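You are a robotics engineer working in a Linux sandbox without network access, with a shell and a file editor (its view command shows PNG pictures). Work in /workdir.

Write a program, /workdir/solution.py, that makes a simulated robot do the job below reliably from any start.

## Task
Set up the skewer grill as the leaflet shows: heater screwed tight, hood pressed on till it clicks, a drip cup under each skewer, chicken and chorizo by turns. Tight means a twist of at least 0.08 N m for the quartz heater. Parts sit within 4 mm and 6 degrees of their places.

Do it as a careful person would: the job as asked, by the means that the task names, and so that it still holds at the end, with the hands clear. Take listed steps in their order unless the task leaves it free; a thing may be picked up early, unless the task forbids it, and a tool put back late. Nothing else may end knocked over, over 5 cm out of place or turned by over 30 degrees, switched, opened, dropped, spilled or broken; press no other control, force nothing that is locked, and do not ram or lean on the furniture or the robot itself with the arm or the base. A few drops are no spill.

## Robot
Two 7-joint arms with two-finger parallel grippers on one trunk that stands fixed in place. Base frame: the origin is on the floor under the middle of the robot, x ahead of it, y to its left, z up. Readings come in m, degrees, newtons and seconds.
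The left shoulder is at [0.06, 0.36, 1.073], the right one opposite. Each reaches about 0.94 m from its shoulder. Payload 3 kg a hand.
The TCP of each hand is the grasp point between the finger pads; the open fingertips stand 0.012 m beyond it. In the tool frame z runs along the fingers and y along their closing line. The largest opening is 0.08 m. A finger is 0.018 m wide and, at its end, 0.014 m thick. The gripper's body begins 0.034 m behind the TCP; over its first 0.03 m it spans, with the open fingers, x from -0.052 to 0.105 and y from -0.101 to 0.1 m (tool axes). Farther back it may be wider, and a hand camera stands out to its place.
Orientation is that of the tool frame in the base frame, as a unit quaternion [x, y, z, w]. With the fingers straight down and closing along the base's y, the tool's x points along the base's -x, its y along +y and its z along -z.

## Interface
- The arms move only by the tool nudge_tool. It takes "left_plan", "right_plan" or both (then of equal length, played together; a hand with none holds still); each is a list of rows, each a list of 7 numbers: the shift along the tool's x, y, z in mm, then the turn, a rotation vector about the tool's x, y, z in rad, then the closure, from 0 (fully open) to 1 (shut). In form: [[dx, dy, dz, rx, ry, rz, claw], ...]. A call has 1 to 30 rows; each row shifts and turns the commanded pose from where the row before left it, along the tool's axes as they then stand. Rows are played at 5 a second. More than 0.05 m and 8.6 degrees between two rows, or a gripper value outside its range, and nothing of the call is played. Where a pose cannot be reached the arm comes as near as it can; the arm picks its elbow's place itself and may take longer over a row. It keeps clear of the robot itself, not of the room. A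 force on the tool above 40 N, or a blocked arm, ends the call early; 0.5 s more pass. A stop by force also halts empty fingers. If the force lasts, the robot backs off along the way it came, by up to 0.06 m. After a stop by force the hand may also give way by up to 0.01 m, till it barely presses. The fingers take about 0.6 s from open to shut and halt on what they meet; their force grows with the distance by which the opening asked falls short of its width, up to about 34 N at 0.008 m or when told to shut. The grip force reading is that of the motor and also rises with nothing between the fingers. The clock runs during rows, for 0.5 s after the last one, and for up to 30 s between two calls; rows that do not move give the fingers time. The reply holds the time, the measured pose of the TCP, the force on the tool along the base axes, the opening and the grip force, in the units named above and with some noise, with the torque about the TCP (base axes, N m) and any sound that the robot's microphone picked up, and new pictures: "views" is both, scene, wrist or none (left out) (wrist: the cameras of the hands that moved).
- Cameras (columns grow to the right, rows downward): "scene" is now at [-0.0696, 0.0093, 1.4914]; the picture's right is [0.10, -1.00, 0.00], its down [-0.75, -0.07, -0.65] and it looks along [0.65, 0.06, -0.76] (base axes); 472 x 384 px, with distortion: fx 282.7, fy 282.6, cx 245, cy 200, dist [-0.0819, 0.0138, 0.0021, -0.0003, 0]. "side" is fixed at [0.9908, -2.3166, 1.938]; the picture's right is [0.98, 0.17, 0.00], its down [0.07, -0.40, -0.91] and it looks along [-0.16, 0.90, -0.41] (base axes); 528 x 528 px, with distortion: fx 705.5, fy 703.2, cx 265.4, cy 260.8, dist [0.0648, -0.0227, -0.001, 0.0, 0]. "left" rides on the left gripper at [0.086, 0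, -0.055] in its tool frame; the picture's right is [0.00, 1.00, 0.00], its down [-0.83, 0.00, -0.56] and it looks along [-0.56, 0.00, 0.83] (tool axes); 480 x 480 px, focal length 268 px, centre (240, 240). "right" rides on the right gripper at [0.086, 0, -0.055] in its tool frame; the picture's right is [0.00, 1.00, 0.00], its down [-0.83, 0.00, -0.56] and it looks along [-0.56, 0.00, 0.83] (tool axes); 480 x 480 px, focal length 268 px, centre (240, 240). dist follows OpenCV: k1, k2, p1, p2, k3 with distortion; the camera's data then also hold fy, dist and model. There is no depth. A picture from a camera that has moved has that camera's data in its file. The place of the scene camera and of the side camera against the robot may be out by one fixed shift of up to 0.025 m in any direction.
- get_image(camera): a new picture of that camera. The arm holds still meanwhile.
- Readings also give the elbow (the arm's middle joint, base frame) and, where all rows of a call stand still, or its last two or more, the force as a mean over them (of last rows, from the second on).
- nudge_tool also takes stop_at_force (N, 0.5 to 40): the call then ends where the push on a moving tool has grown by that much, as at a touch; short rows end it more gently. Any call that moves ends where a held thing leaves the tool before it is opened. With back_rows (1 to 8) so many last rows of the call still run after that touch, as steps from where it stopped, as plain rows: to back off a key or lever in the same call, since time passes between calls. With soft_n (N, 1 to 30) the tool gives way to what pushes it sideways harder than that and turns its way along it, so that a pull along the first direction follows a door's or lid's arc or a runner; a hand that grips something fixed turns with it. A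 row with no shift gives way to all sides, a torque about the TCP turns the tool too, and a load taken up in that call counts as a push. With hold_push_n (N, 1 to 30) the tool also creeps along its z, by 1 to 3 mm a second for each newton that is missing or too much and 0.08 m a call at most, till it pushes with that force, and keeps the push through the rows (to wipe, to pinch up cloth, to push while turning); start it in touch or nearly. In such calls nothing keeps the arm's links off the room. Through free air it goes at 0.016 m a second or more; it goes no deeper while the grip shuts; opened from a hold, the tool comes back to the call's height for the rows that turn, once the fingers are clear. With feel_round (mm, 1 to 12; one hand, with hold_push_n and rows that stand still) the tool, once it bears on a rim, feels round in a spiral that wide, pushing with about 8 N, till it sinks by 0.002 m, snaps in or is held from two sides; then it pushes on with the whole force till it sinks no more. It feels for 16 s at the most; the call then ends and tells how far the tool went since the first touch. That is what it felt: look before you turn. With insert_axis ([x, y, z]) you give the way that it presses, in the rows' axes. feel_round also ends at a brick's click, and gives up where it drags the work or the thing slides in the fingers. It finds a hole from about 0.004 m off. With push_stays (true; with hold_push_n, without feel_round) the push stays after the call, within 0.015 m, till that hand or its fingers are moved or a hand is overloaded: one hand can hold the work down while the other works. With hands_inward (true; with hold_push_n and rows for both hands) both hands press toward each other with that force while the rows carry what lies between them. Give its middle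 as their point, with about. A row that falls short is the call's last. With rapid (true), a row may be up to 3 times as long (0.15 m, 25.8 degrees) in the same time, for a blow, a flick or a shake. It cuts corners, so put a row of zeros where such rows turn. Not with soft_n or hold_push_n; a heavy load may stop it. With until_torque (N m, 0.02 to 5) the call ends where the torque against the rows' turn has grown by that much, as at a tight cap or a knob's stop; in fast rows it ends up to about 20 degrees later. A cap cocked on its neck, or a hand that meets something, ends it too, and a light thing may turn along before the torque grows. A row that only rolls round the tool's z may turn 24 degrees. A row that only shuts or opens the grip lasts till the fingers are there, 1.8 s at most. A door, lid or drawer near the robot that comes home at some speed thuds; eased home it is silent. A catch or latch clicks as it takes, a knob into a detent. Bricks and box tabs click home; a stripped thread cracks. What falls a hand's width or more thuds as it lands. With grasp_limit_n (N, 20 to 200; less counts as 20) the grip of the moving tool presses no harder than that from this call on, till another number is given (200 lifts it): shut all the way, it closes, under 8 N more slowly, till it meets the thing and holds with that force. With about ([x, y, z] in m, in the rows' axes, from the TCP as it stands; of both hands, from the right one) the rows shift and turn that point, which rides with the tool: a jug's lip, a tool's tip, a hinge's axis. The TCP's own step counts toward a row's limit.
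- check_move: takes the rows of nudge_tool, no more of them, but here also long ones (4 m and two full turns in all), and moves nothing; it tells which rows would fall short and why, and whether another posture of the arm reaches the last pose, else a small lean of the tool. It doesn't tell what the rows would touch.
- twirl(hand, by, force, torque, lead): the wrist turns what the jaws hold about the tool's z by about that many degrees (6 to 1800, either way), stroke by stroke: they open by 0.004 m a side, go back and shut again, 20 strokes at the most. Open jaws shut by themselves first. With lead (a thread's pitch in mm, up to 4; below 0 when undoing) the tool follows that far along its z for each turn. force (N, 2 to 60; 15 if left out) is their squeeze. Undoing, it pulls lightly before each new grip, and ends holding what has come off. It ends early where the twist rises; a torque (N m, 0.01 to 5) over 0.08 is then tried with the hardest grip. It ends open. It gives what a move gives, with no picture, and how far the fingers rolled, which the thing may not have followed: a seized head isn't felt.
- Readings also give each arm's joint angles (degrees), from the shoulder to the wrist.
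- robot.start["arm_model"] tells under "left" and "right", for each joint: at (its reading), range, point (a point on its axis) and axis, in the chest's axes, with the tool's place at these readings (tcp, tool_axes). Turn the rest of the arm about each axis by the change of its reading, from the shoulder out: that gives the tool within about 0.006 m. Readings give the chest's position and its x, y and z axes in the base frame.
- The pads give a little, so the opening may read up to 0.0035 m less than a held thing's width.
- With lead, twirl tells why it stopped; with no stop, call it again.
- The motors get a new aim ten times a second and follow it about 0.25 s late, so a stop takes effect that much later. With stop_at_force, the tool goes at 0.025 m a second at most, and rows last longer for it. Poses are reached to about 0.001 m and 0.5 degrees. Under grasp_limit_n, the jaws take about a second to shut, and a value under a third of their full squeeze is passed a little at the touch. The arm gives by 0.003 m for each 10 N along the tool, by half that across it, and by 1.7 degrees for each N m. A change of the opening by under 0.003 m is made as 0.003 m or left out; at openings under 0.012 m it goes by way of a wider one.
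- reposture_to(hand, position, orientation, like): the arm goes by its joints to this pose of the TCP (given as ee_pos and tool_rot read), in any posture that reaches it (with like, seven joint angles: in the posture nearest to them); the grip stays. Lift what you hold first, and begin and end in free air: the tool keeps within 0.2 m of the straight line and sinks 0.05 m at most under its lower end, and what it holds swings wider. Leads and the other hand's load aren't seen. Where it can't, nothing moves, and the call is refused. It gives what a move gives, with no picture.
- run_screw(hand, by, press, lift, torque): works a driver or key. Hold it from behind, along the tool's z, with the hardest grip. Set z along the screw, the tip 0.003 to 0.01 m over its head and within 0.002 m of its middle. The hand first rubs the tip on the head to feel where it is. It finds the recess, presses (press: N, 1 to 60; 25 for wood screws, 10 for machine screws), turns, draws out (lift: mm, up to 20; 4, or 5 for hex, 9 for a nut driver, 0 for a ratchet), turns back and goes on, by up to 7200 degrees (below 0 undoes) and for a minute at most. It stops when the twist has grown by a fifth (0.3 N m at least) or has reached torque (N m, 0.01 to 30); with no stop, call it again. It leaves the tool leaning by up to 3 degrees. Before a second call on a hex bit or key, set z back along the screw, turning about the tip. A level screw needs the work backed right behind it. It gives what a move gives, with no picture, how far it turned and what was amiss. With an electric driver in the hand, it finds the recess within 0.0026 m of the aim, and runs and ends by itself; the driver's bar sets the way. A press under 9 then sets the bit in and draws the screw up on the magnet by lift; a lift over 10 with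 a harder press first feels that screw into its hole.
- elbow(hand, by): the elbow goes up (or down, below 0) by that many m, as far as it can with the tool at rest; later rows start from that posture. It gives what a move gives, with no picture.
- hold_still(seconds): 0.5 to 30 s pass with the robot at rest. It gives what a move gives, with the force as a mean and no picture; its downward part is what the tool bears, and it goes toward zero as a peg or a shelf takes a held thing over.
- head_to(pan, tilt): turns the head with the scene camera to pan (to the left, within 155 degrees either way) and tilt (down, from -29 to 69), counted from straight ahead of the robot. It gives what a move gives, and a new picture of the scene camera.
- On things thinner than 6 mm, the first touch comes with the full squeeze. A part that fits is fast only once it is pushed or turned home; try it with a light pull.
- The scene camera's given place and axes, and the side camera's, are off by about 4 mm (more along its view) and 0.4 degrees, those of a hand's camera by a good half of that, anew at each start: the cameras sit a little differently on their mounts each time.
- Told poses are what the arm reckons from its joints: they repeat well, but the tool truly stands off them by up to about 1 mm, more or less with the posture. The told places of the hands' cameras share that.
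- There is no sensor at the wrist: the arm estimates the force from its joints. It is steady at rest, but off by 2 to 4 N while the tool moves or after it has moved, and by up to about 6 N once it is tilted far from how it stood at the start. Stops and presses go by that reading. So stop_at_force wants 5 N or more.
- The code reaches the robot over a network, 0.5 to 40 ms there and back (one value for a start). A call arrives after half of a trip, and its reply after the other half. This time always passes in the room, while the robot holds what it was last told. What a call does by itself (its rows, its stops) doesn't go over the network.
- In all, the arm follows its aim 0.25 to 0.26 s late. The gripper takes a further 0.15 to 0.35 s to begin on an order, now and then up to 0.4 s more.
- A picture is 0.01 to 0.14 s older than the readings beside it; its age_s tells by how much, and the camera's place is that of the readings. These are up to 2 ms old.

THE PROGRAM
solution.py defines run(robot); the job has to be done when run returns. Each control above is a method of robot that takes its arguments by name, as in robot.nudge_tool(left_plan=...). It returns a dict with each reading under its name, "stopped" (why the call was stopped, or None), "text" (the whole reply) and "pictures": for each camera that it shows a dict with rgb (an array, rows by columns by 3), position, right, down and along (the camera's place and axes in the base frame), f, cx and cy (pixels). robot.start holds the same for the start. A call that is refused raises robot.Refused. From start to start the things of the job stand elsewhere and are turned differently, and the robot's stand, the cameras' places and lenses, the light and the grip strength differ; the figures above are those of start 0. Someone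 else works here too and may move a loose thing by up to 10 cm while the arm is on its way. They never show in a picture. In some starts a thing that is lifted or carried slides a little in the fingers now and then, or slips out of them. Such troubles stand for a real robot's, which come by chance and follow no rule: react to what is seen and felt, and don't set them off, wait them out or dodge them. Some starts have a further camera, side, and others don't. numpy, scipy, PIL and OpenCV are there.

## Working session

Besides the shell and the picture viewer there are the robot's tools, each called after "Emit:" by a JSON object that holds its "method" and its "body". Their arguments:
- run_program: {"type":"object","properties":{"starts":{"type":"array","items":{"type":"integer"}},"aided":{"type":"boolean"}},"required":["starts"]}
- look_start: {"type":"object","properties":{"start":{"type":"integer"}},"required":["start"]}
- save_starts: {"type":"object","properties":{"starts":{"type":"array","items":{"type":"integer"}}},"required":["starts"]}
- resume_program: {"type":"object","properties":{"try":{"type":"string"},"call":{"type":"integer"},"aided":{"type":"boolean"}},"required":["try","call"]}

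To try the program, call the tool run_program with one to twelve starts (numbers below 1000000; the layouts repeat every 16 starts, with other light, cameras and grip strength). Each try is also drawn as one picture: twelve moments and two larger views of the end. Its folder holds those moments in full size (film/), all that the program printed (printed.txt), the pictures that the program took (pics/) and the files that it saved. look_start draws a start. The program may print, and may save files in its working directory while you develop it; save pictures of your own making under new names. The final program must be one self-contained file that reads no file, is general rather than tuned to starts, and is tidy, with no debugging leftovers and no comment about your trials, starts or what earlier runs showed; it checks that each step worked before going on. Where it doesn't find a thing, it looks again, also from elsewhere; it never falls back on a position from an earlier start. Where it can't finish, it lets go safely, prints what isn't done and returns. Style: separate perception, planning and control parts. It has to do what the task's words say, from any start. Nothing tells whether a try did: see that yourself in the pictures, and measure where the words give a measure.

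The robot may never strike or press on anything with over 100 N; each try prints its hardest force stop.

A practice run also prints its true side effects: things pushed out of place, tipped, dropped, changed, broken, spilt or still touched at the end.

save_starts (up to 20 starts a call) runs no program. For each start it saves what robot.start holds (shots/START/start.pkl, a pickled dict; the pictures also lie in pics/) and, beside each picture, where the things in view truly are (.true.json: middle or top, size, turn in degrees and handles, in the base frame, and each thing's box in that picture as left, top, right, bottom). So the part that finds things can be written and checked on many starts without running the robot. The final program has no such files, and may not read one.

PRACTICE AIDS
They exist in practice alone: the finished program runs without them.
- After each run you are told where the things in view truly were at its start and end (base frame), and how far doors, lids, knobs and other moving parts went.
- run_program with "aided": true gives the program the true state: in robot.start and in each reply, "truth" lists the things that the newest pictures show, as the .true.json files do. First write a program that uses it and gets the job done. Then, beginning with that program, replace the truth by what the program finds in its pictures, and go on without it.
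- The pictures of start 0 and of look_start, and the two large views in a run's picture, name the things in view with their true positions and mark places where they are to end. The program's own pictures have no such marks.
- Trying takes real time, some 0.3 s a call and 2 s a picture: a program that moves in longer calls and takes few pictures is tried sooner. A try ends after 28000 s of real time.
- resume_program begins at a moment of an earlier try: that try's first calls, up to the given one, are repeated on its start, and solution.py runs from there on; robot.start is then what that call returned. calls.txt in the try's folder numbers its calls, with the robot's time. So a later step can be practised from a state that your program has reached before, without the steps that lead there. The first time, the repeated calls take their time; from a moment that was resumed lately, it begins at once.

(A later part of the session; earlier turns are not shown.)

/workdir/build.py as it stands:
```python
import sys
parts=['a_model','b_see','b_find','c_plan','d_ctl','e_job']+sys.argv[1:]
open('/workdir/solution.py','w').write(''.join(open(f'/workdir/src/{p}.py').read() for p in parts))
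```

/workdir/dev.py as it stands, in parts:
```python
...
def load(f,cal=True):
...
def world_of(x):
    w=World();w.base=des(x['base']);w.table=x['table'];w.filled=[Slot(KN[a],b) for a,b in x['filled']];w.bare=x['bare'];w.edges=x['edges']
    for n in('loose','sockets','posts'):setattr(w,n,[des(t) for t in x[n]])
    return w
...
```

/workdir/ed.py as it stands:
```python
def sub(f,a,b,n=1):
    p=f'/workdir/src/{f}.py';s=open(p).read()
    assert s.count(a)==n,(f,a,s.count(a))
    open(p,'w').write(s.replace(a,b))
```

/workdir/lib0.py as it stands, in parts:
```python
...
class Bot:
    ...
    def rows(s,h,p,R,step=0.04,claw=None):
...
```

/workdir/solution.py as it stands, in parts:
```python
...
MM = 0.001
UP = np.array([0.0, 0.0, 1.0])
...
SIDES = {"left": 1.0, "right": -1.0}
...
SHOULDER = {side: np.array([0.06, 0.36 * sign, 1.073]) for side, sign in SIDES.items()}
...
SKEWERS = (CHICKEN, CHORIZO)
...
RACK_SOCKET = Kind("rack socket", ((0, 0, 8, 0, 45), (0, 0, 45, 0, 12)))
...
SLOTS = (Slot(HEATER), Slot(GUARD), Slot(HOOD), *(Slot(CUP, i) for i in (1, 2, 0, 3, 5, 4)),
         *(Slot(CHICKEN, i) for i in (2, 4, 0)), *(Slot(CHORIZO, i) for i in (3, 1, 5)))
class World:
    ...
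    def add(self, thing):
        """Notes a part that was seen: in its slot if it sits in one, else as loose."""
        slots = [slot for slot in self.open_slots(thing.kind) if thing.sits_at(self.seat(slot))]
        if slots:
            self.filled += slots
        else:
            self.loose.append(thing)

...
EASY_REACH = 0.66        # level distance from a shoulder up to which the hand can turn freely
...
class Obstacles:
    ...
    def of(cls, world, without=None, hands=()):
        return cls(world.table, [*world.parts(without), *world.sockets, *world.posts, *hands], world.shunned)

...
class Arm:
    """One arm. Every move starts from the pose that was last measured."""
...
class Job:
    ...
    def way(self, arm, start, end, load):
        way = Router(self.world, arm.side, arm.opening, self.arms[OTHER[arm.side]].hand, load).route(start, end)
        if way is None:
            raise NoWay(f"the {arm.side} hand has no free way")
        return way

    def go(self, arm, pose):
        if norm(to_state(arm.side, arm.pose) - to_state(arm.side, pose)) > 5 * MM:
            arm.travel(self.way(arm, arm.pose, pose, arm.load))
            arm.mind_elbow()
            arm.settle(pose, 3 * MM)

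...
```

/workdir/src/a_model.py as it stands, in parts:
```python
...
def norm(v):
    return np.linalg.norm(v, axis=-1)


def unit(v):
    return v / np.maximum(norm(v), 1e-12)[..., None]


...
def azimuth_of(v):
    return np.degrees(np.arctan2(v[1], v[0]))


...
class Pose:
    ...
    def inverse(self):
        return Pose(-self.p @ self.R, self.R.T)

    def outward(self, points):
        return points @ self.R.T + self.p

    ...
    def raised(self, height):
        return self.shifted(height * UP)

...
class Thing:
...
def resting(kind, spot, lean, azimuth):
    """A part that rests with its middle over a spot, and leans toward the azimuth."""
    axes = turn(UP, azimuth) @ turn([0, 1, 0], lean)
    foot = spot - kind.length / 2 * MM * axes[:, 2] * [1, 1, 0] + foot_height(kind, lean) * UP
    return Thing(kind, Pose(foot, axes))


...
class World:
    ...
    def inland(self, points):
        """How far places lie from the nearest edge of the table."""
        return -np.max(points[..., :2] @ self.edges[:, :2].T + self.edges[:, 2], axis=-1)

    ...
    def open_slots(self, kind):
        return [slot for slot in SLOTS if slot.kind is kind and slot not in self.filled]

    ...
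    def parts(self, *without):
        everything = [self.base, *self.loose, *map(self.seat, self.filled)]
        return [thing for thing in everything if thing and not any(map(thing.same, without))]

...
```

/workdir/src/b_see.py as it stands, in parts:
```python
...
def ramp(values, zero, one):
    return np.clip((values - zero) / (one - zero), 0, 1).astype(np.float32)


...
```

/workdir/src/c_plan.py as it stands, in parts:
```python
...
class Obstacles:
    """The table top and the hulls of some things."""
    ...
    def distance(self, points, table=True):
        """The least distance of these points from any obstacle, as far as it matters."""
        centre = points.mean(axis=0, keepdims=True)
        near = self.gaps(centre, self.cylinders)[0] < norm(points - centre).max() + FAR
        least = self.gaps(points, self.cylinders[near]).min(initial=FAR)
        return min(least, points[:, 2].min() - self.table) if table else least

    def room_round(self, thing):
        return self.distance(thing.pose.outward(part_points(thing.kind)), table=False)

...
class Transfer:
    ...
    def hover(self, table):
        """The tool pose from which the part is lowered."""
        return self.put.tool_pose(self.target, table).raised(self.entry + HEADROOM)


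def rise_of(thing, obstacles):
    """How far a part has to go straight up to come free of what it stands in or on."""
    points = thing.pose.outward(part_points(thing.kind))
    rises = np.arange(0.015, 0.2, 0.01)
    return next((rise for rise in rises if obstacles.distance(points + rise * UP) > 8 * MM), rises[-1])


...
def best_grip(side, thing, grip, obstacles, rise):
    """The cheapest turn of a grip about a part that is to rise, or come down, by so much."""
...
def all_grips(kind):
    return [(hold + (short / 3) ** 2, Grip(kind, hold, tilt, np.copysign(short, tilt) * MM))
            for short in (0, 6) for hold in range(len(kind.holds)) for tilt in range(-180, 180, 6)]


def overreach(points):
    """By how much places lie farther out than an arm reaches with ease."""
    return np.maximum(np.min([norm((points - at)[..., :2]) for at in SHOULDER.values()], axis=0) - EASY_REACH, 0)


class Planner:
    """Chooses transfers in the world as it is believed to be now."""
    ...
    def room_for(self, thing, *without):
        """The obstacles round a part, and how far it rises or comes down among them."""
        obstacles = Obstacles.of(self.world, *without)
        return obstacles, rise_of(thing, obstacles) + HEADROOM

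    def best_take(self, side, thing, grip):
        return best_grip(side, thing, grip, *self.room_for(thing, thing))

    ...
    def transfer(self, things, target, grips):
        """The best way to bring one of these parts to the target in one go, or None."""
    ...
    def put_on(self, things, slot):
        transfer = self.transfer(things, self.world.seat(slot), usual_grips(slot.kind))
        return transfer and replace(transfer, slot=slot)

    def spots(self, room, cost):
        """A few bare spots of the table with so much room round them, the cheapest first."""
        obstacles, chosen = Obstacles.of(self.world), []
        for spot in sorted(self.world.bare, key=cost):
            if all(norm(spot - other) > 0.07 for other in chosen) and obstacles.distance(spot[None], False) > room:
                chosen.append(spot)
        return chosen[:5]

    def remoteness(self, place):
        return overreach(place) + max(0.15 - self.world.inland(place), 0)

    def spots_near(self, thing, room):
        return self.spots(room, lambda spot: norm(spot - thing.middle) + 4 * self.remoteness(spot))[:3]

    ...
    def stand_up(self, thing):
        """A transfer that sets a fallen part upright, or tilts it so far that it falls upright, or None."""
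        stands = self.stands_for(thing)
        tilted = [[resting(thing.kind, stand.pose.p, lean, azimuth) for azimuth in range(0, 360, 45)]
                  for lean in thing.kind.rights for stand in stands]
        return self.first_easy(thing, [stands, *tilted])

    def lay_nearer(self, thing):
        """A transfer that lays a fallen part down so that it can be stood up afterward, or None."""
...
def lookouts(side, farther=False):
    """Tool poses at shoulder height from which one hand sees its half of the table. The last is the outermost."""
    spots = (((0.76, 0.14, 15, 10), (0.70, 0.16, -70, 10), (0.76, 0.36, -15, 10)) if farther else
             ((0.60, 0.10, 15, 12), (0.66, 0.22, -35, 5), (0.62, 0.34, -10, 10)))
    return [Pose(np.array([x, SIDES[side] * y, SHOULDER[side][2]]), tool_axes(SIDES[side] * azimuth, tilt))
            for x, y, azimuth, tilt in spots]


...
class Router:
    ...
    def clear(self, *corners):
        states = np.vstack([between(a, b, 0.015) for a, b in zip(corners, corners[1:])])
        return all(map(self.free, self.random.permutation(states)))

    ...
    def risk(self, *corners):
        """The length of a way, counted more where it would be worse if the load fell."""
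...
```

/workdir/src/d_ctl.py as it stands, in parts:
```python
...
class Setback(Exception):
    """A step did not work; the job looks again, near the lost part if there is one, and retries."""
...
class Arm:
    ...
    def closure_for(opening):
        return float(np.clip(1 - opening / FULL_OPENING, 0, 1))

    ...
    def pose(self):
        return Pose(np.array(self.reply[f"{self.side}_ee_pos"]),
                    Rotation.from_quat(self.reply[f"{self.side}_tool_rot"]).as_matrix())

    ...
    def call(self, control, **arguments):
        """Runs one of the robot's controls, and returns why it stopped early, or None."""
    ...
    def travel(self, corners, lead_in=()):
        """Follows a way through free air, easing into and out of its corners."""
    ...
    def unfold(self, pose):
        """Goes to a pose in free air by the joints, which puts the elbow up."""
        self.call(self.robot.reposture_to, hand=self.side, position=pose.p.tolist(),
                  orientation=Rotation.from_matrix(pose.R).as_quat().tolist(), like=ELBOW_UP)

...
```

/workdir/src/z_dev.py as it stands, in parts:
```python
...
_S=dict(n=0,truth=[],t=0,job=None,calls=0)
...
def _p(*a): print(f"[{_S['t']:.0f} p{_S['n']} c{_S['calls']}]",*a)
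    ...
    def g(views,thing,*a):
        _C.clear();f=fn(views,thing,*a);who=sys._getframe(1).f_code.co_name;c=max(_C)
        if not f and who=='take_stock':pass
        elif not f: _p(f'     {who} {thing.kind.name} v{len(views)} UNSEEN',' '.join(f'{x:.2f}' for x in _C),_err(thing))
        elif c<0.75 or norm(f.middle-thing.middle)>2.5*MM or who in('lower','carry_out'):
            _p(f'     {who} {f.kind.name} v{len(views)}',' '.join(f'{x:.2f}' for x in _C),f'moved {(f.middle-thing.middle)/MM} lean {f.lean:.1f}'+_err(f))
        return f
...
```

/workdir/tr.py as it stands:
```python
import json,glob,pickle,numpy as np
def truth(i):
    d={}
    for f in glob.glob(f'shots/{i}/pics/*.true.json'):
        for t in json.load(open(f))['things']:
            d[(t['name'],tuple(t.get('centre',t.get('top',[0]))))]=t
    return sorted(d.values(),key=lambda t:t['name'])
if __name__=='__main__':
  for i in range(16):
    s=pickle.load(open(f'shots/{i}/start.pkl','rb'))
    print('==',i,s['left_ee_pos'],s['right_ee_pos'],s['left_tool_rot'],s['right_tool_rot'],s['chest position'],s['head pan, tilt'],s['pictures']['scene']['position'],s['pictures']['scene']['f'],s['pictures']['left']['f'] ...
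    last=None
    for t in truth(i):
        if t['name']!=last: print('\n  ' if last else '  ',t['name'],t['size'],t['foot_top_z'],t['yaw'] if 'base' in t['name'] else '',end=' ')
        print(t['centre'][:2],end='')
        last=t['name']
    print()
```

```bash
cd /workdir && cat > t.py <<'EOF'
from ed import sub
sub('c_plan','''            exposure = 1 + 20 * overreach(landings) + 10 * ramp(self.world.inland(landings), 0.06 + height, 0)
            total += norm(b - a) * np.mean((0.015 + height) * exposure)''','''            off_table = ramp(self.world.inland(landings), 0.05 + height, 0) ** 2
            total += norm(b - a) * np.mean((0.015 + height) * (1 + 20 * overreach(landings)) + 1.5 * off_table)''')
sub('c_plan','''        """The lowest way that goes up, then level with a bulge to one side, then down."""
        aside = np.r_[unit(np.cross(UP, (b - a)[:3])), 0, 0, 0]
''','''        """The lowest or least risky way that goes up, then level with a bulge to one side, then down."""
        aside, ways = np.r_[unit(np.cross(UP, (b - a)[:3])), 0, 0, 0], []
''')
sub('c_plan','''            way = [a, top_a, *(top_a + share * (top_b - top_a) + bulge * aside for share in (0.35, 0.8)), top_b, b]
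            if self.clear(*way):
                return way
        return None
''','''            middle = [top_a + share * (top_b - top_a) + bulge * aside for share in (0.35, 0.8)]
            ways.append([a, top_a, *middle, top_b, b])
        if self.load:
            ways.sort(key=lambda way: self.risk(*way))
        return next((way for way in ways if self.clear(*way)), None)
''')
sub('c_plan','''                take_cost, take = self.best_take(side, thing, grip)
''','''                take_cost, take = self.best_take(side, thing, grip)
                take_cost += 3 * norm(target.middle - thing.middle)
''')
EOF
python t.py; python tplan.py 0 8 | cut -c1-40,80-230; cat > t2.py <<'EOF'
from dev import *
C=dict(pickle.load(open('cases.pkl','rb')));w=world_of(C['015_start9 p187']);t=w.loose[-1];p=Planner(w);o,r=p.room_for(t,t);print(r,o.room_round(t))
fixed=Obstacles.of(w,t,*[x for x in w.parts() if x.kind in SKEWERS]);print(fixed.room_round(t),rise_of(t,fixed))
for ob,rise in ((o,r),(o,.04),(fixed,r),(fixed,.04)):
    R=[(round(c),s,g.hold,g.tilt,g.azimuth) for s in SIDES for _,g0 in all_grips(t.kind) for c,g in [best_grip(s,t,g0,ob,rise)] if g];print(len(R),sorted(R)[:5])
EOF
python t2.py
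```

```text
== 0 [ 0.71 -0.05  0.74]
  heater                    2.4 left  ho06 0.9s 2.5s [91 10 87] [77 11 91] [70  6 96] [69  2 96] [71 -5 95]
  guard                     4.4 left  ho 306 0.7s 3.5s [95 16 88] [79 18 92] [68 11 92] [ 68   4 105] [ 71  -5 108]
  hood                      1.4 left  ho30 0.3s 3.6s [88 36 79] [71 26 82] [67 10 87] [70  4 96] [ 71  -5 100]
  cup on spindle 2          4.4 right ho8 108 14.9s 3.9s [59 23 77] [67 16 82] [69 12 95] [ 76  -4 100] [78 -8 94] [78 -8 87]
  cup on spindle 3          4.3 left  ho30 264 16.9s 3.9s [82 23 77] [71 28 81] [67 14 80] [68 10 85] [77  0 87]
  cup on spindle 1          3.5 right ho 84 13.9s 3.8s [66 14 77] [67 15 77] [63  0 90] [ 64 -15  85] [ 67 -13  86] [ 72 -12  87]
  cup on spindle 4          2.4 left  ho 282 7.4s 2.1s [80 14 77] [73 14 78] [69 13 78] [66 10 82] [70  3 87]
  cup on spindle 6          3.1 left  ho 30 7.8s 3.1s [70 23 77] [70 15 79] [67 13 82] [61 -4 87] [65 -9 84] [65 -9 87]
  cup on spindle 5          2.7 left  ho 336 5.0s 1.9s [68 31 77] [66 20 78] [66 13 79] [65  8 84] [64  0 85] [64 -2 87]
  chicken on spindle 3      0.8 right ho 12 1.3s 1.8s [ 76 -25  96] [ 77 -14  96] [ 78  -9 100] [ 78  -7 100] [ 77   0 101]
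  chicken on spindle 5      1.0 right ho 30 1.0s 2.3s [ 75 -32  96] [ 70 -29  92] [ 64 -20  92] [ 64 -10 101] [64 -5 98] [ 64  -2 101]
  chicken on spindle 1      0.8 right ho8 0.3s 2.1s [ 76 -39  96] [ 70 -29  92] [ 70 -22  92] [ 72 -12 100] [ 72 -12 101]
  chorizo on spindle 4      1.1 right ho 60 1.4s 2.8s [ 82 -25  96] [ 82 -14  92] [ 81 -13 101] [ 74  -2 113] [ 71   1 106] [ 70   3 101]
  chorizo on spindle 2      0.8 right ho 12 0.8s 2.2s [ 83 -32  96] [ 79 -27  93] [ 78 -20  94] [ 78  -8 101]
  chorizo on spindle 6      1.0 right ho4 0.3s 2.2s [ 82 -39  96] [ 80 -37  96] [ 69 -35  92] [ 65 -15  96] [65 -9 99] [ 65  -9 101]
== 8 [ 0.74 -0.07  0.74]
  heater                    1.2 left  ho 330 0.6s 2.2s [89 12 87] [85  9 88] [80  6 91] [74 -3 97] [74 -7 95]
  guard                     1.5 left  ho 330 0.4s 2.9s [87 23 88] [74 17 95] [67  9 91] [ 70  -3 106] [ 74  -7 108]
  hood                      1.5 left  ho30 0.5s 4.3s [81 39 79] [77 36 81] [64  6 82] [67 -4 97] [ 74  -7 100]
  cup on spindle 2          7.1 right ho2 108 10.7s 4.3s [61 14 77] [64  8 80] [65  5 85] [ 71  -7 103] [ 78 -13  98] [ 81 -10  87]
  cup on spindle 3          5.6 left  ho24 276 9.5s 2.3s [79 21 77] [70 21 81] [68 13 80] [74  8 82] [79 -2 87]
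  cup on spindle 1          6.7 right ho66 8.4s 3.3s [70 17 77] [66  9 80] [65  2 96] [66 -9 94] [ 71 -16  88] [ 75 -15  87]
  cup on spindle 4          2.1 left  ho 288 4.8s 1.9s [81 13 77] [66  9 79] [67  5 84] [72  0 87]
  cup on spindle 6          3.4 left  ho24 5.1s 2.7s [80 31 77] [72 24 78] [63 11 78] [64 -2 86] [66 -9 85] [ 68 -12  87]
  cup on spindle 5          2.7 left  ho 342 4.1s 2.3s [71 35 77] [65 18 79] [60  9 78] [65 -1 85] [67 -5 87]
  chicken on spindle 3      0.8 right ho 12 1.6s 3.2s [ 76 -25  96] [ 74 -23  97] [ 77 -17 101] [81 -7 99] [ 79  -2 101]
  chicken on spindle 5      0.9 right ho 30 1.3s 2.8s [ 75 -32  96] [ 68 -27  92] [ 66 -24  94] [ 65 -12  99] [ 67  -5 101]
  chicken on spindle 1      0.7 right ho4 0.3s 2.8s [ 76 -39  96] [ 74 -38  95] [ 71 -31  93] [ 72 -23  93] [ 75 -15 101]
  chorizo on spindle 4      1.0 right ho 0 2.1s 3.4s [ 82 -25  96] [ 70 -19  97] [ 67 -12 105] [ 69  -7 112] [ 71   2 104] [ 72   0 101]
  chorizo on spindle 2      0.7 right ho 18 1.0s 2.6s [ 83 -32  96] [ 79 -30  95] [ 81 -15  97] [ 81 -10 101]
  chorizo on spindle 6      0.9 right ho4 0.4s 2.8s [ 82 -39  96] [ 77 -37  97] [ 71 -33  93] [ 70 -25  93] [ 68 -12 101]

0.20500000000000004 -0.007062350251244458
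-0.007062350251244458 0.14500000000000002
9 [(5, 'right', 4, 120, 48), (5, 'right', 4, 138, 54), (5, 'right', 4, 144, 60), (6, 'right', 4, 114, 54), (6, 'right', 4, 126, 54)]
9 [(5, 'right', 4, 120, 48), (5, 'right', 4, 138, 54), (5, 'right', 4, 144, 60), (6, 'right', 4, 114, 60), (6, 'right', 4, 126, 54)]
9 [(5, 'right', 4, 120, 48), (5, 'right', 4, 138, 54), (5, 'right', 4, 144, 60), (6, 'right', 4, 114, 54), (6, 'right', 4, 126, 54)]
9 [(5, 'right', 4, 120, 48), (5, 'right', 4, 138, 54), (5, 'right', 4, 144, 60), (6, 'right', 4, 114, 60), (6, 'right', 4, 126, 54)]
```

```bash
cd /workdir && cat > t.py <<'EOF'
from ed import sub
sub('c_plan','''norm(spot - other) > 0.07 for other in chosen) and obstacles.distance(spot[None], False) > room:
                chosen.append(spot)
        return chosen[:5]''','''norm(spot - other) > room for other in chosen) and obstacles.distance(spot[None], False) > room:
                chosen.append(spot)
        return chosen[:6]''')
sub('c_plan','4 * self.remoteness(spot))[:3]','4 * self.remoteness(spot))')
sub('c_plan','self.spots_near(thing, 0.06)]','self.spots_near(thing, 0.065)[:3]]')
sub('c_plan','self.spots(0.06, lambda','self.spots(0.065, lambda')
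sub('c_plan','''                if self.stand_up(resting(kind, spot, kind.rests[0], azimuth_of(transfer.target.pose.z))):''','''                laid = resting(kind, spot, kind.rests[0], azimuth_of(transfer.target.pose.z))
                if self.put_on([laid], self.world.open_slots(kind)[0]) or self.stand_up(laid):''')
sub('c_plan','so that it can be stood up afterward','where it can be taken better')
sub('e_job','''        try:
            self.go(arm, back.hover(self.world.table))''','''        try:
            if arm.twisted:
                aloft = lookouts(arm.side)[-1].raised(0.1)
                arm.travel(self.way(arm, arm.pose, aloft, arm.load))
                arm.unfold(aloft)
            self.go(arm, back.hover(self.world.table))''')
EOF
python t.py; python trec.py p187 p132 p184 p156 p138 p170 p101 guard | cut -c1-170
cat > src/y_drop.py <<'EOF'

import os,random as _r
DROP={'heater':0.25,'guard':0.25,'hood':0.4,'cup':0.15,'chicken':0.6,'chorizo':0.6}
_play=Arm.play;_D=dict(done=set())
def _dplay(s,poses,**o):
    f=sys._getframe(1);j=_S['job']
    if f.f_code.co_name=='travel' and len(f.f_locals['lead_in']) and j.under_way.slot and j.under_way.slot not in _D['done'] and j.under_way.thing.lean<8:
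        _D['done'].add(j.under_way.slot)
        if _r.random()<DROP[s.load.kind.name]:
            n0=len(f.f_locals['lead_in']);k=min(n0+int(_r.expovariate(1/7)),len(poses)-2);first=max(0,k-24)
            if first:_play(s,poses[:first])
            P=poses[first:k+4];rows=[]
            for i,(a,b) in enumerate(zip([s.pose,*P],P)):
                st=a.inverse()@b;rows.append([*map(float,st.p/MM),*map(float,Rotation.from_matrix(st.R).as_rotvec()),1.0 if i+first<k else s.closure_for(s.opening+0.006)])
            kind=s.load.kind;at=poses[k].outward(s.load.pose.p);load,s.load=s.load,None
            s.call(s.robot.nudge_tool,**{s.side+'_plan':rows});s.at_part=False;s.closure=rows[-1][-1]
            _p(f'DROP {kind.name} row {k-n0}/{len(poses)-n0} foot {at/MM}')
            raise Setback(f'the {kind.name} was let go',Thing(kind,s.pose@load.pose))
    return _play(s,poses,**o)
Arm.play=_dplay
EOF
python - <<'EOF'
from ed import sub
sub('z_dev',"if not f and who=='take_stock':pass","if thing.kind is RACK_SOCKET:pass")
sub('z_dev',"if not l.startswith('['))[-600:]","if not l.startswith('[') and 'let go' not in l)[-400:]")
EOF
python build.py z_dev y_drop; python -c "import solution"
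```

```text
014_start6 p132 chicken lean 91: | chic 91>90[ 61 -27] r h3 c9 17s | chic 90>0[ 75 -25] r h2 c9 8s
015_start14 p138 chorizo lean 89: | chor 89>90[ 70 -54] r h0 c1 17s | chor 90>seat r h0 c10 1s
015_start15 p34 guard lean 91: | guar 91>seat l h0 c4 0s
015_start15 p184 chorizo lean 90: | chor 90>90[70 20] r h3 c18 15s | chor 90>seat l h0 c5 0s
015_start16 p34 guard lean 92: NONE 8s
015_start18 p156 chicken lean 112: | chic 112>90[70 20] r h3 c11 10s | chic 90>seat l h0 c4 0s
015_start19 p34 guard lean 91: | guar 91>seat l h0 c5 0s
015_start19 p101 chicken lean 29: | chic 29>65[ 61 -24] r h2 c13 23s | chic 65>seat r h0 c5 1s
015_start4 p44 guard lean 91: | guar 91>0[61 35] l h1 c4 5s
015_start4 p170 chorizo lean 100: | chor 100>90[ 67 -51] r h0 c1 8s | chor 90>seat r h0 c10 1s
015_start9 p34 guard lean 91: | guar 91>92[70 47] l h2 c3 9s | guar 92>0[58 35] l h1 c8 4s
015_start9 p187 chicken lean 97: NONE 144s
```

```bash
cd /workdir && cat > t2.py <<'EOF'
from dev import *
C=dict(pickle.load(open('cases.pkl','rb')));w=world_of(C['015_start9 p187']);t=w.loose[-1];print([str(s) for s in SLOTS if s not in w.filled]);p=Planner(w)
print(p.spots_near(t,.106));x=p.lay_nearer(t);print(x and (x.cost,x.take.tilt,x.target.middle))
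w.filled+=[s for s in SLOTS[:9] if s not in w.filled];p=Planner(w)
print([(round(c),s,g.hold,g.tilt,g.azimuth) for s in SIDES for _,g0 in all_grips(t.kind) for c,g in [p.best_take(s,t,g0)] if g])
EOF
python t2.py
```

```text
['cup on spindle 5', 'chicken on spindle 1', 'chorizo on spindle 4', 'chorizo on spindle 2', 'chorizo on spindle 6']
[array([0.7 , 0.2 , 0.74]), array([0.7 , 0.32, 0.74]), array([0.7 , 0.44, 0.74]), array([0.61, 0.26, 0.74]), array([0.79, 0.14, 0.74]), array([0.79, 0.26, 0.74])]
None
[(10, 'right', 4, -150, 222), (7, 'right', 4, -144, 234), (6, 'right', 4, 114, 54), (5, 'right', 4, 120, 48), (6, 'right', 4, 126, 54), (6, 'right', 4, 132, 54), (5, 'right', 4, 138, 54), (5, 'right', 4, 144, 60), (10, 'right', 4, 150, 42)]
```

```bash
cd /workdir && cat > t.py <<'EOF'
from ed import sub
sub('c_plan','''    def remoteness(self, place):
        return overreach(place) + max(0.15 - self.world.inland(place), 0)

    def spots_near(self, thing, room):
        return self.spots(room, lambda spot: norm(spot - thing.middle) + 4 * self.remoteness(spot))
''','''    def spots_near(self, thing, room):
        """Bare spots near a part and off the table's edges, two within easy reach of each arm."""
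        def cost(sides, spot):
            return norm(spot - thing.middle) + 4 * overreach(spot, sides) + 4 * max(0.15 - self.world.inland(spot), 0)

        spots = [spot for side in SIDES for spot in self.spots(room, partial(cost, [side]))[:2]]
        return sorted(spots, key=partial(cost, SIDES))
''')
sub('c_plan','self.spots_near(thing, 0.065)[:3]]','self.spots_near(thing, 0.065)]')
sub('c_plan','''def overreach(points):
    """By how much places lie farther out than an arm reaches with ease."""
    return np.maximum(np.min([norm((points - at)[..., :2]) for at in SHOULDER.values()], axis=0) - EASY_REACH, 0)''','''def overreach(points, sides=tuple(SIDES)):
    """By how much places lie farther out than one of these arms reaches with ease."""
    return np.maximum(np.min([norm((points - SHOULDER[side])[..., :2]) for side in sides], axis=0) - EASY_REACH, 0)''')
EOF
python t.py; python trec.py p187 p132 p184 p156 p138 p170 p101 cup| cut -c1-170; python build.py z_dev y_drop; python -c "import solution"
```

```text
014_start6 p132 chicken lean 91: | chic 91>90[ 61 -27] r h3 c9 9s | chic 90>0[ 75 -25] r h2 c9 4s
015_start12 p60 cup lean 11: | cup 11>0[76 32] l h0 c2 6s
015_start14 p138 chorizo lean 89: | chor 89>90[ 70 -54] r h0 c1 10s | chor 90>seat r h0 c10 0s
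015_start15 p184 chorizo lean 90: | chor 90>90[70 20] r h3 c18 8s | chor 90>seat l h0 c5 0s
015_start18 p74 cup lean 0: | cup 0>40[58  5] l h0 c12 12s
015_start18 p156 chicken lean 112: | chic 112>90[70 20] r h3 c11 8s | chic 90>seat l h0 c4 0s
015_start19 p56 cup lean 28: | cup 28>seat l h0 c8 4s
015_start19 p101 chicken lean 29: | chic 29>65[ 61 -24] r h2 c13 11s | chic 65>seat r h0 c5 0s
015_start4 p170 chorizo lean 100: | chor 100>90[ 67 -51] r h0 c1 6s | chor 90>seat r h0 c10 0s
015_start9 p187 chicken lean 97: | chic 97>90[ 67 -51] r h4 c16 24s | chic 90>0[ 75 -39] r h0 c7 3s
```

Emit:
{"method": "run_program", "body": {"starts": [20,21,22,23,24,25,26,27], "aided": true}}

```text
start 20: the program ran to its end; ended at 1280 s after 656 calls; force stops 0; side effects: none; picture: runs/016_start20/film.png
truly, at the start (base frame, m): red grill base middle [0.701, -0.031, 0.779], turned -93.0 degrees; slotted heater guard middle [0.956, 0.233, 0.81], turned -108.0 degrees; drip cup middle [0.639, 0.15, 0.748], turned -93.0 degrees; chicken skewer middle [0.755, -0.251, 0.84], turned 148.0 degrees; drip cup middle [0.605, 0.234, 0.748], turned -80.0 degrees; chorizo skewer middle [0.824, -0.251, 0.84], turned -59.0 degrees; drip cup middle [0.711, 0.352, 0.748], turned -61.0 degrees; chicken skewer middle [0.754, -0.322, 0.84], turned 27.0 degrees; drip cup middle [0.733, 0.14, 0.748], turned -116.0 degrees; chorizo skewer middle [0.826, -0.319, 0.84], turned -163.0 degrees; drip cup middle [0.749, 0.228, 0.748], turned -82.0 degrees; chicken skewer middle [0.755, -0.39, 0.84], turned -23.0 degrees; drip cup middle [0.838, 0.226, 0.748], turned -82.0 degrees; chorizo skewer middle [0.823, -0.389, 0.84], turned -103.0 degrees; quartz heater middle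 [0.877, 0.111, 0.804], turned -127.0 degrees; guard hood middle [0.91, 0.321, 0.76], turned -122.0 degrees
truly, at the end (base frame, m): red grill base middle [0.701, -0.031, 0.779], turned -93.0 degrees; slotted heater guard middle [0.702, -0.03, 0.854], turned -156.0 degrees; drip cup middle [0.697, -0.105, 0.792], turned 14.0 degrees; chicken skewer middle [0.769, 0.004, 0.874], turned -147.0 degrees; drip cup middle [0.765, -0.072, 0.792], turned -20.0 degrees; chorizo skewer middle [0.705, 0.047, 0.874], turned -5.0 degrees; drip cup middle [0.639, 0.012, 0.792], turned -55.0 degrees; chicken skewer middle [0.638, 0.011, 0.874], turned 62.0 degrees; drip cup middle [0.77, 0.004, 0.792], turned -152.0 degrees; chorizo skewer middle [0.767, -0.07, 0.874], turned 19.0 degrees; drip cup middle [0.634, -0.065, 0.792], turned -22.0 degrees; chicken skewer middle [0.7, -0.107, 0.874], turned -5.0 degrees; drip cup middle [0.705, 0.045, 0.792], turned -130.0 degrees; chorizo skewer middle [0.633, -0.065, 0.874], turned -72.0 degrees; quartz heater middle [0.701, -0.031, 0.848], turned 42.0 degrees; guard hood middle [0.702, -0.03, 0.936], turned -161.0 degrees

start 21: the program ran to its end; ended at 2441 s after 1098 calls; force stops 1, the hardest at 40 N; side effects: none; picture: runs/016_start21/film.png
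truly, at the start (base frame, m): red grill base middle [0.704, -0.052, 0.779], turned -75.0 degrees; slotted heater guard middle [0.896, 0.209, 0.81], turned -87.0 degrees; drip cup middle [0.688, 0.144, 0.748], turned -82.0 degrees; chicken skewer middle [0.755, -0.251, 0.84], turned 148.0 degrees; drip cup middle [0.717, 0.229, 0.748], turned -94.0 degrees; chorizo skewer middle [0.824, -0.251, 0.84], turned -59.0 degrees; drip cup middle [0.623, 0.294, 0.748], turned -85.0 degrees; chicken skewer middle [0.754, -0.322, 0.84], turned 27.0 degrees; drip cup middle [0.765, 0.144, 0.748], turned -90.0 degrees; chorizo skewer middle [0.826, -0.319, 0.84], turned -163.0 degrees; drip cup middle [0.816, 0.224, 0.748], turned -85.0 degrees; chicken skewer middle [0.755, -0.39, 0.84], turned -23.0 degrees; drip cup middle [0.741, 0.33, 0.748], turned -91.0 degrees; chorizo skewer middle [0.823, -0.389, 0.84], turned -103.0 degrees; quartz heater middle [0.878, 0.035, 0.804], turned -110.0 degrees; guard hood middle [0.893, 0.332, 0.76], turned -91.0 degrees
truly, at the end (base frame, m): red grill base middle [0.704, -0.052, 0.779], turned -75.0 degrees; slotted heater guard middle [0.704, -0.052, 0.854], turned -117.0 degrees; drip cup middle [0.776, -0.073, 0.792], turned 57.0 degrees; chicken skewer middle [0.721, -0.124, 0.874], turned 106.0 degrees; drip cup middle [0.649, -0.105, 0.792], turned -11.0 degrees; chorizo skewer middle [0.786, -0.15, 0.754], turned 131.0 degrees; drip cup middle [0.722, -0.126, 0.792], turned -42.0 degrees; chicken skewer middle [0.761, 0.001, 0.874], turned 50.0 degrees; drip cup middle [0.759, 0.001, 0.792], turned -113.0 degrees; chorizo skewer middle [0.687, 0.023, 0.874], turned 27.0 degrees; drip cup middle [0.685, 0.022, 0.792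], turned -147.0 degrees; chicken skewer middle [0.631, -0.033, 0.874], turned 49.0 degrees; drip cup middle [0.631, -0.032, 0.792], turned -132.0 degrees; chorizo skewer middle [0.78, -0.071, 0.874], turned -78.0 degrees; quartz heater middle [0.704, -0.052, 0.848], turned 53.0 degrees; guard hood middle [0.704, -0.052, 0.936], turned -121.0 degrees

start 22: the program ran to its end; ended at 1484 s after 752 calls; force stops 1, the hardest at 47 N; side effects: none; picture: runs/016_start22/film.png
truly, at the start (base frame, m): red grill base middle [0.679, -0.04, 0.779], turned -85.0 degrees; slotted heater guard middle [0.952, 0.232, 0.81], turned -100.0 degrees; drip cup middle [0.713, 0.149, 0.748], turned -97.0 degrees; chicken skewer middle [0.755, -0.25, 0.84], turned 148.0 degrees; drip cup middle [0.604, 0.23, 0.748], turned -118.0 degrees; chorizo skewer middle [0.824, -0.251, 0.84], turned -59.0 degrees; drip cup middle [0.621, 0.339, 0.748], turned -104.0 degrees; chicken skewer middle [0.754, -0.321, 0.84], turned 27.0 degrees; drip cup middle [0.829, 0.134, 0.748], turned -85.0 degrees; chorizo skewer middle [0.826, -0.319, 0.84], turned -163.0 degrees; drip cup middle [0.789, 0.232, 0.748], turned -95.0 degrees; chicken skewer middle [0.755, -0.39, 0.84], turned -23.0 degrees; drip cup middle [0.702, 0.338, 0.748], turned -109.0 degrees; chorizo skewer middle [0.823, -0.389, 0.84], turned -103.0 degrees; quartz heater middle [0.861, 0.039, 0.804], turned -71.0 degrees; guard hood middle [0.877, 0.326, 0.76], turned -92.0 degrees
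truly, at the end (base frame, m): red grill base middle [0.679, -0.04, 0.779], turned -85.0 degrees; slotted heater guard middle [0.679, -0.041, 0.854], turned -147.0 degrees; drip cup middle [0.687, -0.115, 0.792], turned 95.0 degrees; chicken skewer middle [0.743, 0.001, 0.874], turned -127.0 degrees; drip cup middle [0.748, -0.071, 0.792], turned -42.0 degrees; chorizo skewer middle [0.674, 0.038, 0.874], turned 130.0 degrees; drip cup middle [0.611, -0.01, 0.792], turned 178.0 degrees; chicken skewer middle [0.613, -0.007, 0.874], turned 63.0 degrees; drip cup middle [0.741, 0.005, 0.792], turned -175.0 degrees; chorizo skewer middle [0.749, -0.071, 0.874], turned -135.0 degrees; drip cup middle [0.672, 0.036, 0.792], turned -162.0 degrees; chicken skewer middle [0.687, -0.116, 0.874], turned 7.0 degrees; drip cup middle [0.618, -0.084, 0.792], turned -50.0 degrees; chorizo skewer middle [0.62, -0.084, 0.874], turned -78.0 degrees; quartz heater middle [0.679, -0.04, 0.848], turned 104.0 degrees; guard hood middle [0.679, -0.041, 0.936], turned -139.0 degrees

start 23: the program ran to its end; ended at 1952 s after 905 calls; force stops 0; side effects: none; picture: runs/016_start23/film.png
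truly, at the start (base frame, m): red grill base middle [0.717, -0.061, 0.779], turned -111.0 degrees; slotted heater guard middle [0.968, 0.203, 0.81], turned -93.0 degrees; drip cup middle [0.716, 0.141, 0.748], turned -68.0 degrees; chicken skewer middle [0.755, -0.251, 0.84], turned 148.0 degrees; drip cup middle [0.706, 0.225, 0.748], turned -99.0 degrees; chorizo skewer middle [0.824, -0.251, 0.84], turned -59.0 degrees; drip cup middle [0.684, 0.348, 0.748], turned -55.0 degrees; chicken skewer middle [0.754, -0.322, 0.84], turned 27.0 degrees; drip cup middle [0.797, 0.143, 0.748], turned -90.0 degrees; chorizo skewer middle [0.826, -0.319, 0.84], turned -163.0 degrees; drip cup middle [0.813, 0.22, 0.748], turned -78.0 degrees; chicken skewer middle [0.755, -0.39, 0.84], turned -23.0 degrees; drip cup middle [0.777, 0.357, 0.748], turned -93.0 degrees; chorizo skewer middle [0.823, -0.389, 0.84], turned -103.0 degrees; quartz heater middle [0.877, 0.149, 0.804], turned -112.0 degrees; guard hood middle [0.912, 0.347, 0.76], turned -70.0 degrees
truly, at the end (base frame, m): red grill base middle [0.685, -0.067, 0.779], turned -114.0 degrees; slotted heater guard middle [0.686, -0.067, 0.854], turned -137.0 degrees; drip cup middle [0.731, -0.129, 0.792], turned 15.0 degrees; chicken skewer middle [0.762, -0.061, 0.874], turned -171.0 degrees; drip cup middle [0.76, -0.059, 0.792], turned -56.0 degrees; chorizo skewer middle [0.875, -0.124, 0.754], turned 178.0 degrees; drip cup middle [0.642, -0.006, 0.792], turned -125.0 degrees; chicken skewer middle [0.644, -0.006, 0.874], turned 78.0 degrees; drip cup middle [0.653, -0.136, 0.792], turned -90.0 degrees; chorizo skewer middle [0.719, 0.004, 0.874], turned -121.0 degrees; drip cup middle [0.716, 0.003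, 0.792], turned -172.0 degrees; chicken skewer middle [0.655, -0.138, 0.874], turned -106.0 degrees; drip cup middle [0.61, -0.074, 0.792], turned -71.0 degrees; chorizo skewer middle [0.731, -0.13, 0.874], turned 129.0 degrees; quartz heater middle [0.685, -0.067, 0.848], turned -3.0 degrees; guard hood middle [0.686, -0.067, 0.936], turned -100.0 degrees

start 24: the program ran to its end; ended at 1745 s after 827 calls; force stops 0; side effects: none; picture: runs/016_start24/film.png
truly, at the start (base frame, m): red grill base middle [0.737, -0.072, 0.779], turned -79.0 degrees; slotted heater guard middle [0.873, 0.234, 0.81], turned -87.0 degrees; drip cup middle [0.613, 0.143, 0.748], turned -65.0 degrees; chicken skewer middle [0.755, -0.251, 0.84], turned 148.0 degrees; drip cup middle [0.697, 0.171, 0.748], turned -68.0 degrees; chorizo skewer middle [0.824, -0.251, 0.84], turned -59.0 degrees; drip cup middle [0.714, 0.35, 0.748], turned -63.0 degrees; chicken skewer middle [0.754, -0.322, 0.84], turned 27.0 degrees; drip cup middle [0.809, 0.13, 0.748], turned -92.0 degrees; chorizo skewer middle [0.826, -0.319, 0.84], turned -163.0 degrees; drip cup middle [0.794, 0.209, 0.748], turned -97.0 degrees; chicken skewer middle [0.755, -0.39, 0.84], turned -23.0 degrees; drip cup middle [0.804, 0.306, 0.748], turned -92.0 degrees; chorizo skewer middle [0.823, -0.389, 0.84], turned -103.0 degrees; quartz heater middle [0.892, 0.116, 0.804], turned -103.0 degrees; guard hood middle [0.81, 0.386, 0.76], turned -83.0 degrees
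truly, at the end (base frame, m): red grill base middle [0.737, -0.072, 0.779], turned -79.0 degrees; slotted heater guard middle [0.737, -0.072, 0.854], turned 115.0 degrees; drip cup middle [0.808, -0.096, 0.792], turned 1.0 degrees; chicken skewer middle [0.749, -0.145, 0.874], turned -39.0 degrees; drip cup middle [0.75, -0.147, 0.792], turned -34.0 degrees; chorizo skewer middle [0.811, -0.096, 0.874], turned -105.0 degrees; drip cup middle [0.664, -0.046, 0.792], turned -43.0 degrees; chicken skewer middle [0.795, -0.023, 0.874], turned 44.0 degrees; drip cup middle [0.723, 0.003, 0.792], turned -118.0 degrees; chorizo skewer middle [0.722, 0.005, 0.874], turned -153.0 degrees; drip cup middle [0.794, -0.021, 0.792], turned -157.0 degrees; chicken skewer middle [0.664, -0.045, 0.874], turned 13.0 degrees; drip cup middle [0.679, -0.123, 0.792], turned -81.0 degrees; chorizo skewer middle [0.679, -0.122, 0.874], turned -79.0 degrees; quartz heater middle [0.737, -0.072, 0.848], turned 83.0 degrees; guard hood middle [0.737, -0.072, 0.936], turned -113.0 degrees

start 25: the program ran to its end; ended at 1910 s after 917 calls; force stops 0; side effects: none; picture: runs/016_start25/film.png
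truly, at the start (base frame, m): red grill base middle [0.691, -0.059, 0.779], turned -74.0 degrees; slotted heater guard middle [0.898, 0.212, 0.81], turned -79.0 degrees; drip cup middle [0.643, 0.167, 0.748], turned -94.0 degrees; chicken skewer middle [0.755, -0.251, 0.84], turned 148.0 degrees; drip cup middle [0.629, 0.245, 0.748], turned -103.0 degrees; chorizo skewer middle [0.824, -0.251, 0.84], turned -59.0 degrees; drip cup middle [0.694, 0.341, 0.748], turned -62.0 degrees; chicken skewer middle [0.754, -0.322, 0.84], turned 27.0 degrees; drip cup middle [0.803, 0.129, 0.748], turned -95.0 degrees; chorizo skewer middle [0.826, -0.319, 0.84], turned -163.0 degrees; drip cup middle [0.766, 0.215, 0.748], turned -86.0 degrees; chicken skewer middle [0.755, -0.39, 0.84], turned -23.0 degrees; drip cup middle [0.785, 0.315, 0.748], turned -90.0 degrees; chorizo skewer middle [0.823, -0.389, 0.84], turned -103.0 degrees; quartz heater middle [0.879, 0.058, 0.804], turned -83.0 degrees; guard hood middle [0.873, 0.358, 0.76], turned -73.0 degrees
truly, at the end (base frame, m): red grill base middle [0.691, -0.059, 0.779], turned -74.0 degrees; slotted heater guard middle [0.691, -0.059, 0.854], turned 164.0 degrees; drip cup middle [0.765, -0.077, 0.792], turned -22.0 degrees; chicken skewer middle [0.74, -0.005, 0.874], turned 173.0 degrees; drip cup middle [0.712, -0.131, 0.792], turned -62.0 degrees; chorizo skewer middle [0.671, 0.016, 0.874], turned -47.0 degrees; drip cup middle [0.639, -0.115, 0.792], turned -76.0 degrees; chicken skewer middle [0.616, -0.041, 0.874], turned 75.0 degrees; drip cup middle [0.617, -0.042, 0.792], turned -137.0 degrees; chorizo skewer middle [0.765, -0.077, 0.874], turned -122.0 degrees; drip cup middle [0.743, -0.003,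 0.792], turned 148.0 degrees; chicken skewer middle [0.716, -0.132, 0.874], turned -101.0 degrees; drip cup middle [0.67, 0.013, 0.792], turned -169.0 degrees; chorizo skewer middle [0.638, -0.114, 0.874], turned 100.0 degrees; quartz heater middle [0.691, -0.059, 0.848], turned 67.0 degrees; guard hood middle [0.691, -0.059, 0.936], turned -109.0 degrees

start 26: the program ran to its end; ended at 822 s after 331 calls; force stops 0; side effects: none; picture: runs/016_start26/film.png
truly, at the start (base frame, m): red grill base middle [0.717, -0.047, 0.779], turned -88.0 degrees; slotted heater guard middle [0.92, 0.238, 0.81], turned -78.0 degrees; drip cup middle [0.646, 0.148, 0.748], turned -89.0 degrees; chicken skewer middle [0.755, -0.251, 0.84], turned 148.0 degrees; drip cup middle [0.718, 0.199, 0.748], turned -99.0 degrees; chorizo skewer middle [0.824, -0.251, 0.84], turned -59.0 degrees; drip cup middle [0.599, 0.342, 0.748], turned -124.0 degrees; chicken skewer middle [0.754, -0.322, 0.84], turned 27.0 degrees; drip cup middle [0.83, 0.139, 0.748], turned -115.0 degrees; chorizo skewer middle [0.826, -0.319, 0.84], turned -163.0 degrees; drip cup middle [0.72, 0.12, 0.748], turned -87.0 degrees; chicken skewer middle [0.755, -0.39, 0.84], turned -23.0 degrees; drip cup middle [0.836, 0.239, 0.748], turned -125.0 degrees; chorizo skewer middle [0.823, -0.389, 0.84], turned -103.0 degrees; quartz heater middle [0.908, 0.152, 0.804], turned -119.0 degrees; guard hood middle [0.881, 0.329, 0.76], turned -122.0 degrees
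truly, at the end (base frame, m): red grill base middle [0.627, -0.012, 0.779], turned -86.0 degrees; slotted heater guard middle [0.673, 0.469, 0.81], turned 73.0 degrees; drip cup middle [0.646, 0.148, 0.748], turned -89.0 degrees; chicken skewer middle [0.755, -0.251, 0.84], turned 148.0 degrees; drip cup middle [0.718, 0.199, 0.748], turned -99.0 degrees; chorizo skewer middle [0.824, -0.251, 0.84], turned -59.0 degrees; drip cup middle [0.599, 0.342, 0.748], turned -124.0 degrees; chicken skewer middle [0.754, -0.322, 0.84], turned 27.0 degrees; drip cup middle [0.83, 0.139, 0.748], turned -115.0 degrees; chorizo skewer middle [0.826, -0.319, 0.84], turned -163.0 degrees; drip cup middle [0.72, 0.12, 0.748], turned -87.0 degrees; chicken skewer middle [0.755, -0.39, 0.84], turned -23.0 degrees; drip cup middle [0.83, 0.24, 0.748], turned -129.0 degrees; chorizo skewer middle [0.823, -0.389, 0.84], turned -103.0 degrees; quartz heater middle [0.627, -0.012, 0.848], turned 45.0 degrees; guard hood middle [0.884, 0.335, 0.76], turned -122.0 degrees

start 27: the program ran to its end; ended at 1331 s after 609 calls; force stops 0; side effects: none; picture: runs/016_start27/film.png
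truly, at the start (base frame, m): red grill base middle [0.678, -0.068, 0.779], turned -80.0 degrees; slotted heater guard middle [0.945, 0.218, 0.81], turned -52.0 degrees; drip cup middle [0.717, 0.141, 0.748], turned -116.0 degrees; chicken skewer middle [0.755, -0.25, 0.84], turned 148.0 degrees; drip cup middle [0.63, 0.253, 0.748], turned -108.0 degrees; chorizo skewer middle [0.824, -0.251, 0.84], turned -59.0 degrees; drip cup middle [0.69, 0.346, 0.748], turned -90.0 degrees; chicken skewer middle [0.754, -0.321, 0.84], turned 27.0 degrees; drip cup middle [0.841, 0.144, 0.748], turned -95.0 degrees; chorizo skewer middle [0.826, -0.319, 0.84], turned -163.0 degrees; drip cup middle [0.744, 0.227, 0.748], turned -88.0 degrees; chicken skewer middle [0.755, -0.39, 0.84], turned -23.0 degrees; drip cup middle [0.851, 0.257, 0.748], turned -103.0 degrees; chorizo skewer middle [0.823, -0.389, 0.84], turned -103.0 degrees; quartz heater middle [0.876, 0.078, 0.804], turned -94.0 degrees; guard hood middle [0.762, 0.385, 0.76], turned -94.0 degrees
truly, at the end (base frame, m): red grill base middle [0.678, -0.068, 0.779], turned -80.0 degrees; slotted heater guard middle [0.678, -0.068, 0.854], turned -58.0 degrees; drip cup middle [0.736, -0.019, 0.792], turned -176.0 degrees; chicken skewer middle [0.736, -0.019, 0.874], turned -93.0 degrees; drip cup middle [0.749, -0.093, 0.792], turned -27.0 degrees; chorizo skewer middle [0.824, -0.251, 0.84], turned -59.0 degrees; drip cup middle [0.691, -0.141, 0.792], turned -78.0 degrees; chicken skewer middle [0.828, -0.294, 0.764], turned 94.0 degrees; drip cup middle [0.665, 0.006, 0.792], turned -148.0 degrees; chorizo skewer middle [0.826, -0.319, 0.84], turned -163.0 degrees; drip cup middle [0.606, -0.042, 0.792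], turned -81.0 degrees; chicken skewer middle [0.604, -0.042, 0.874], turned 29.0 degrees; drip cup middle [0.619, -0.117, 0.792], turned -61.0 degrees; chorizo skewer middle [0.823, -0.389, 0.84], turned -103.0 degrees; quartz heater middle [0.678, -0.068, 0.848], turned 68.0 degrees; guard hood middle [0.678, -0.068, 0.936], turned -130.0 degrees
```

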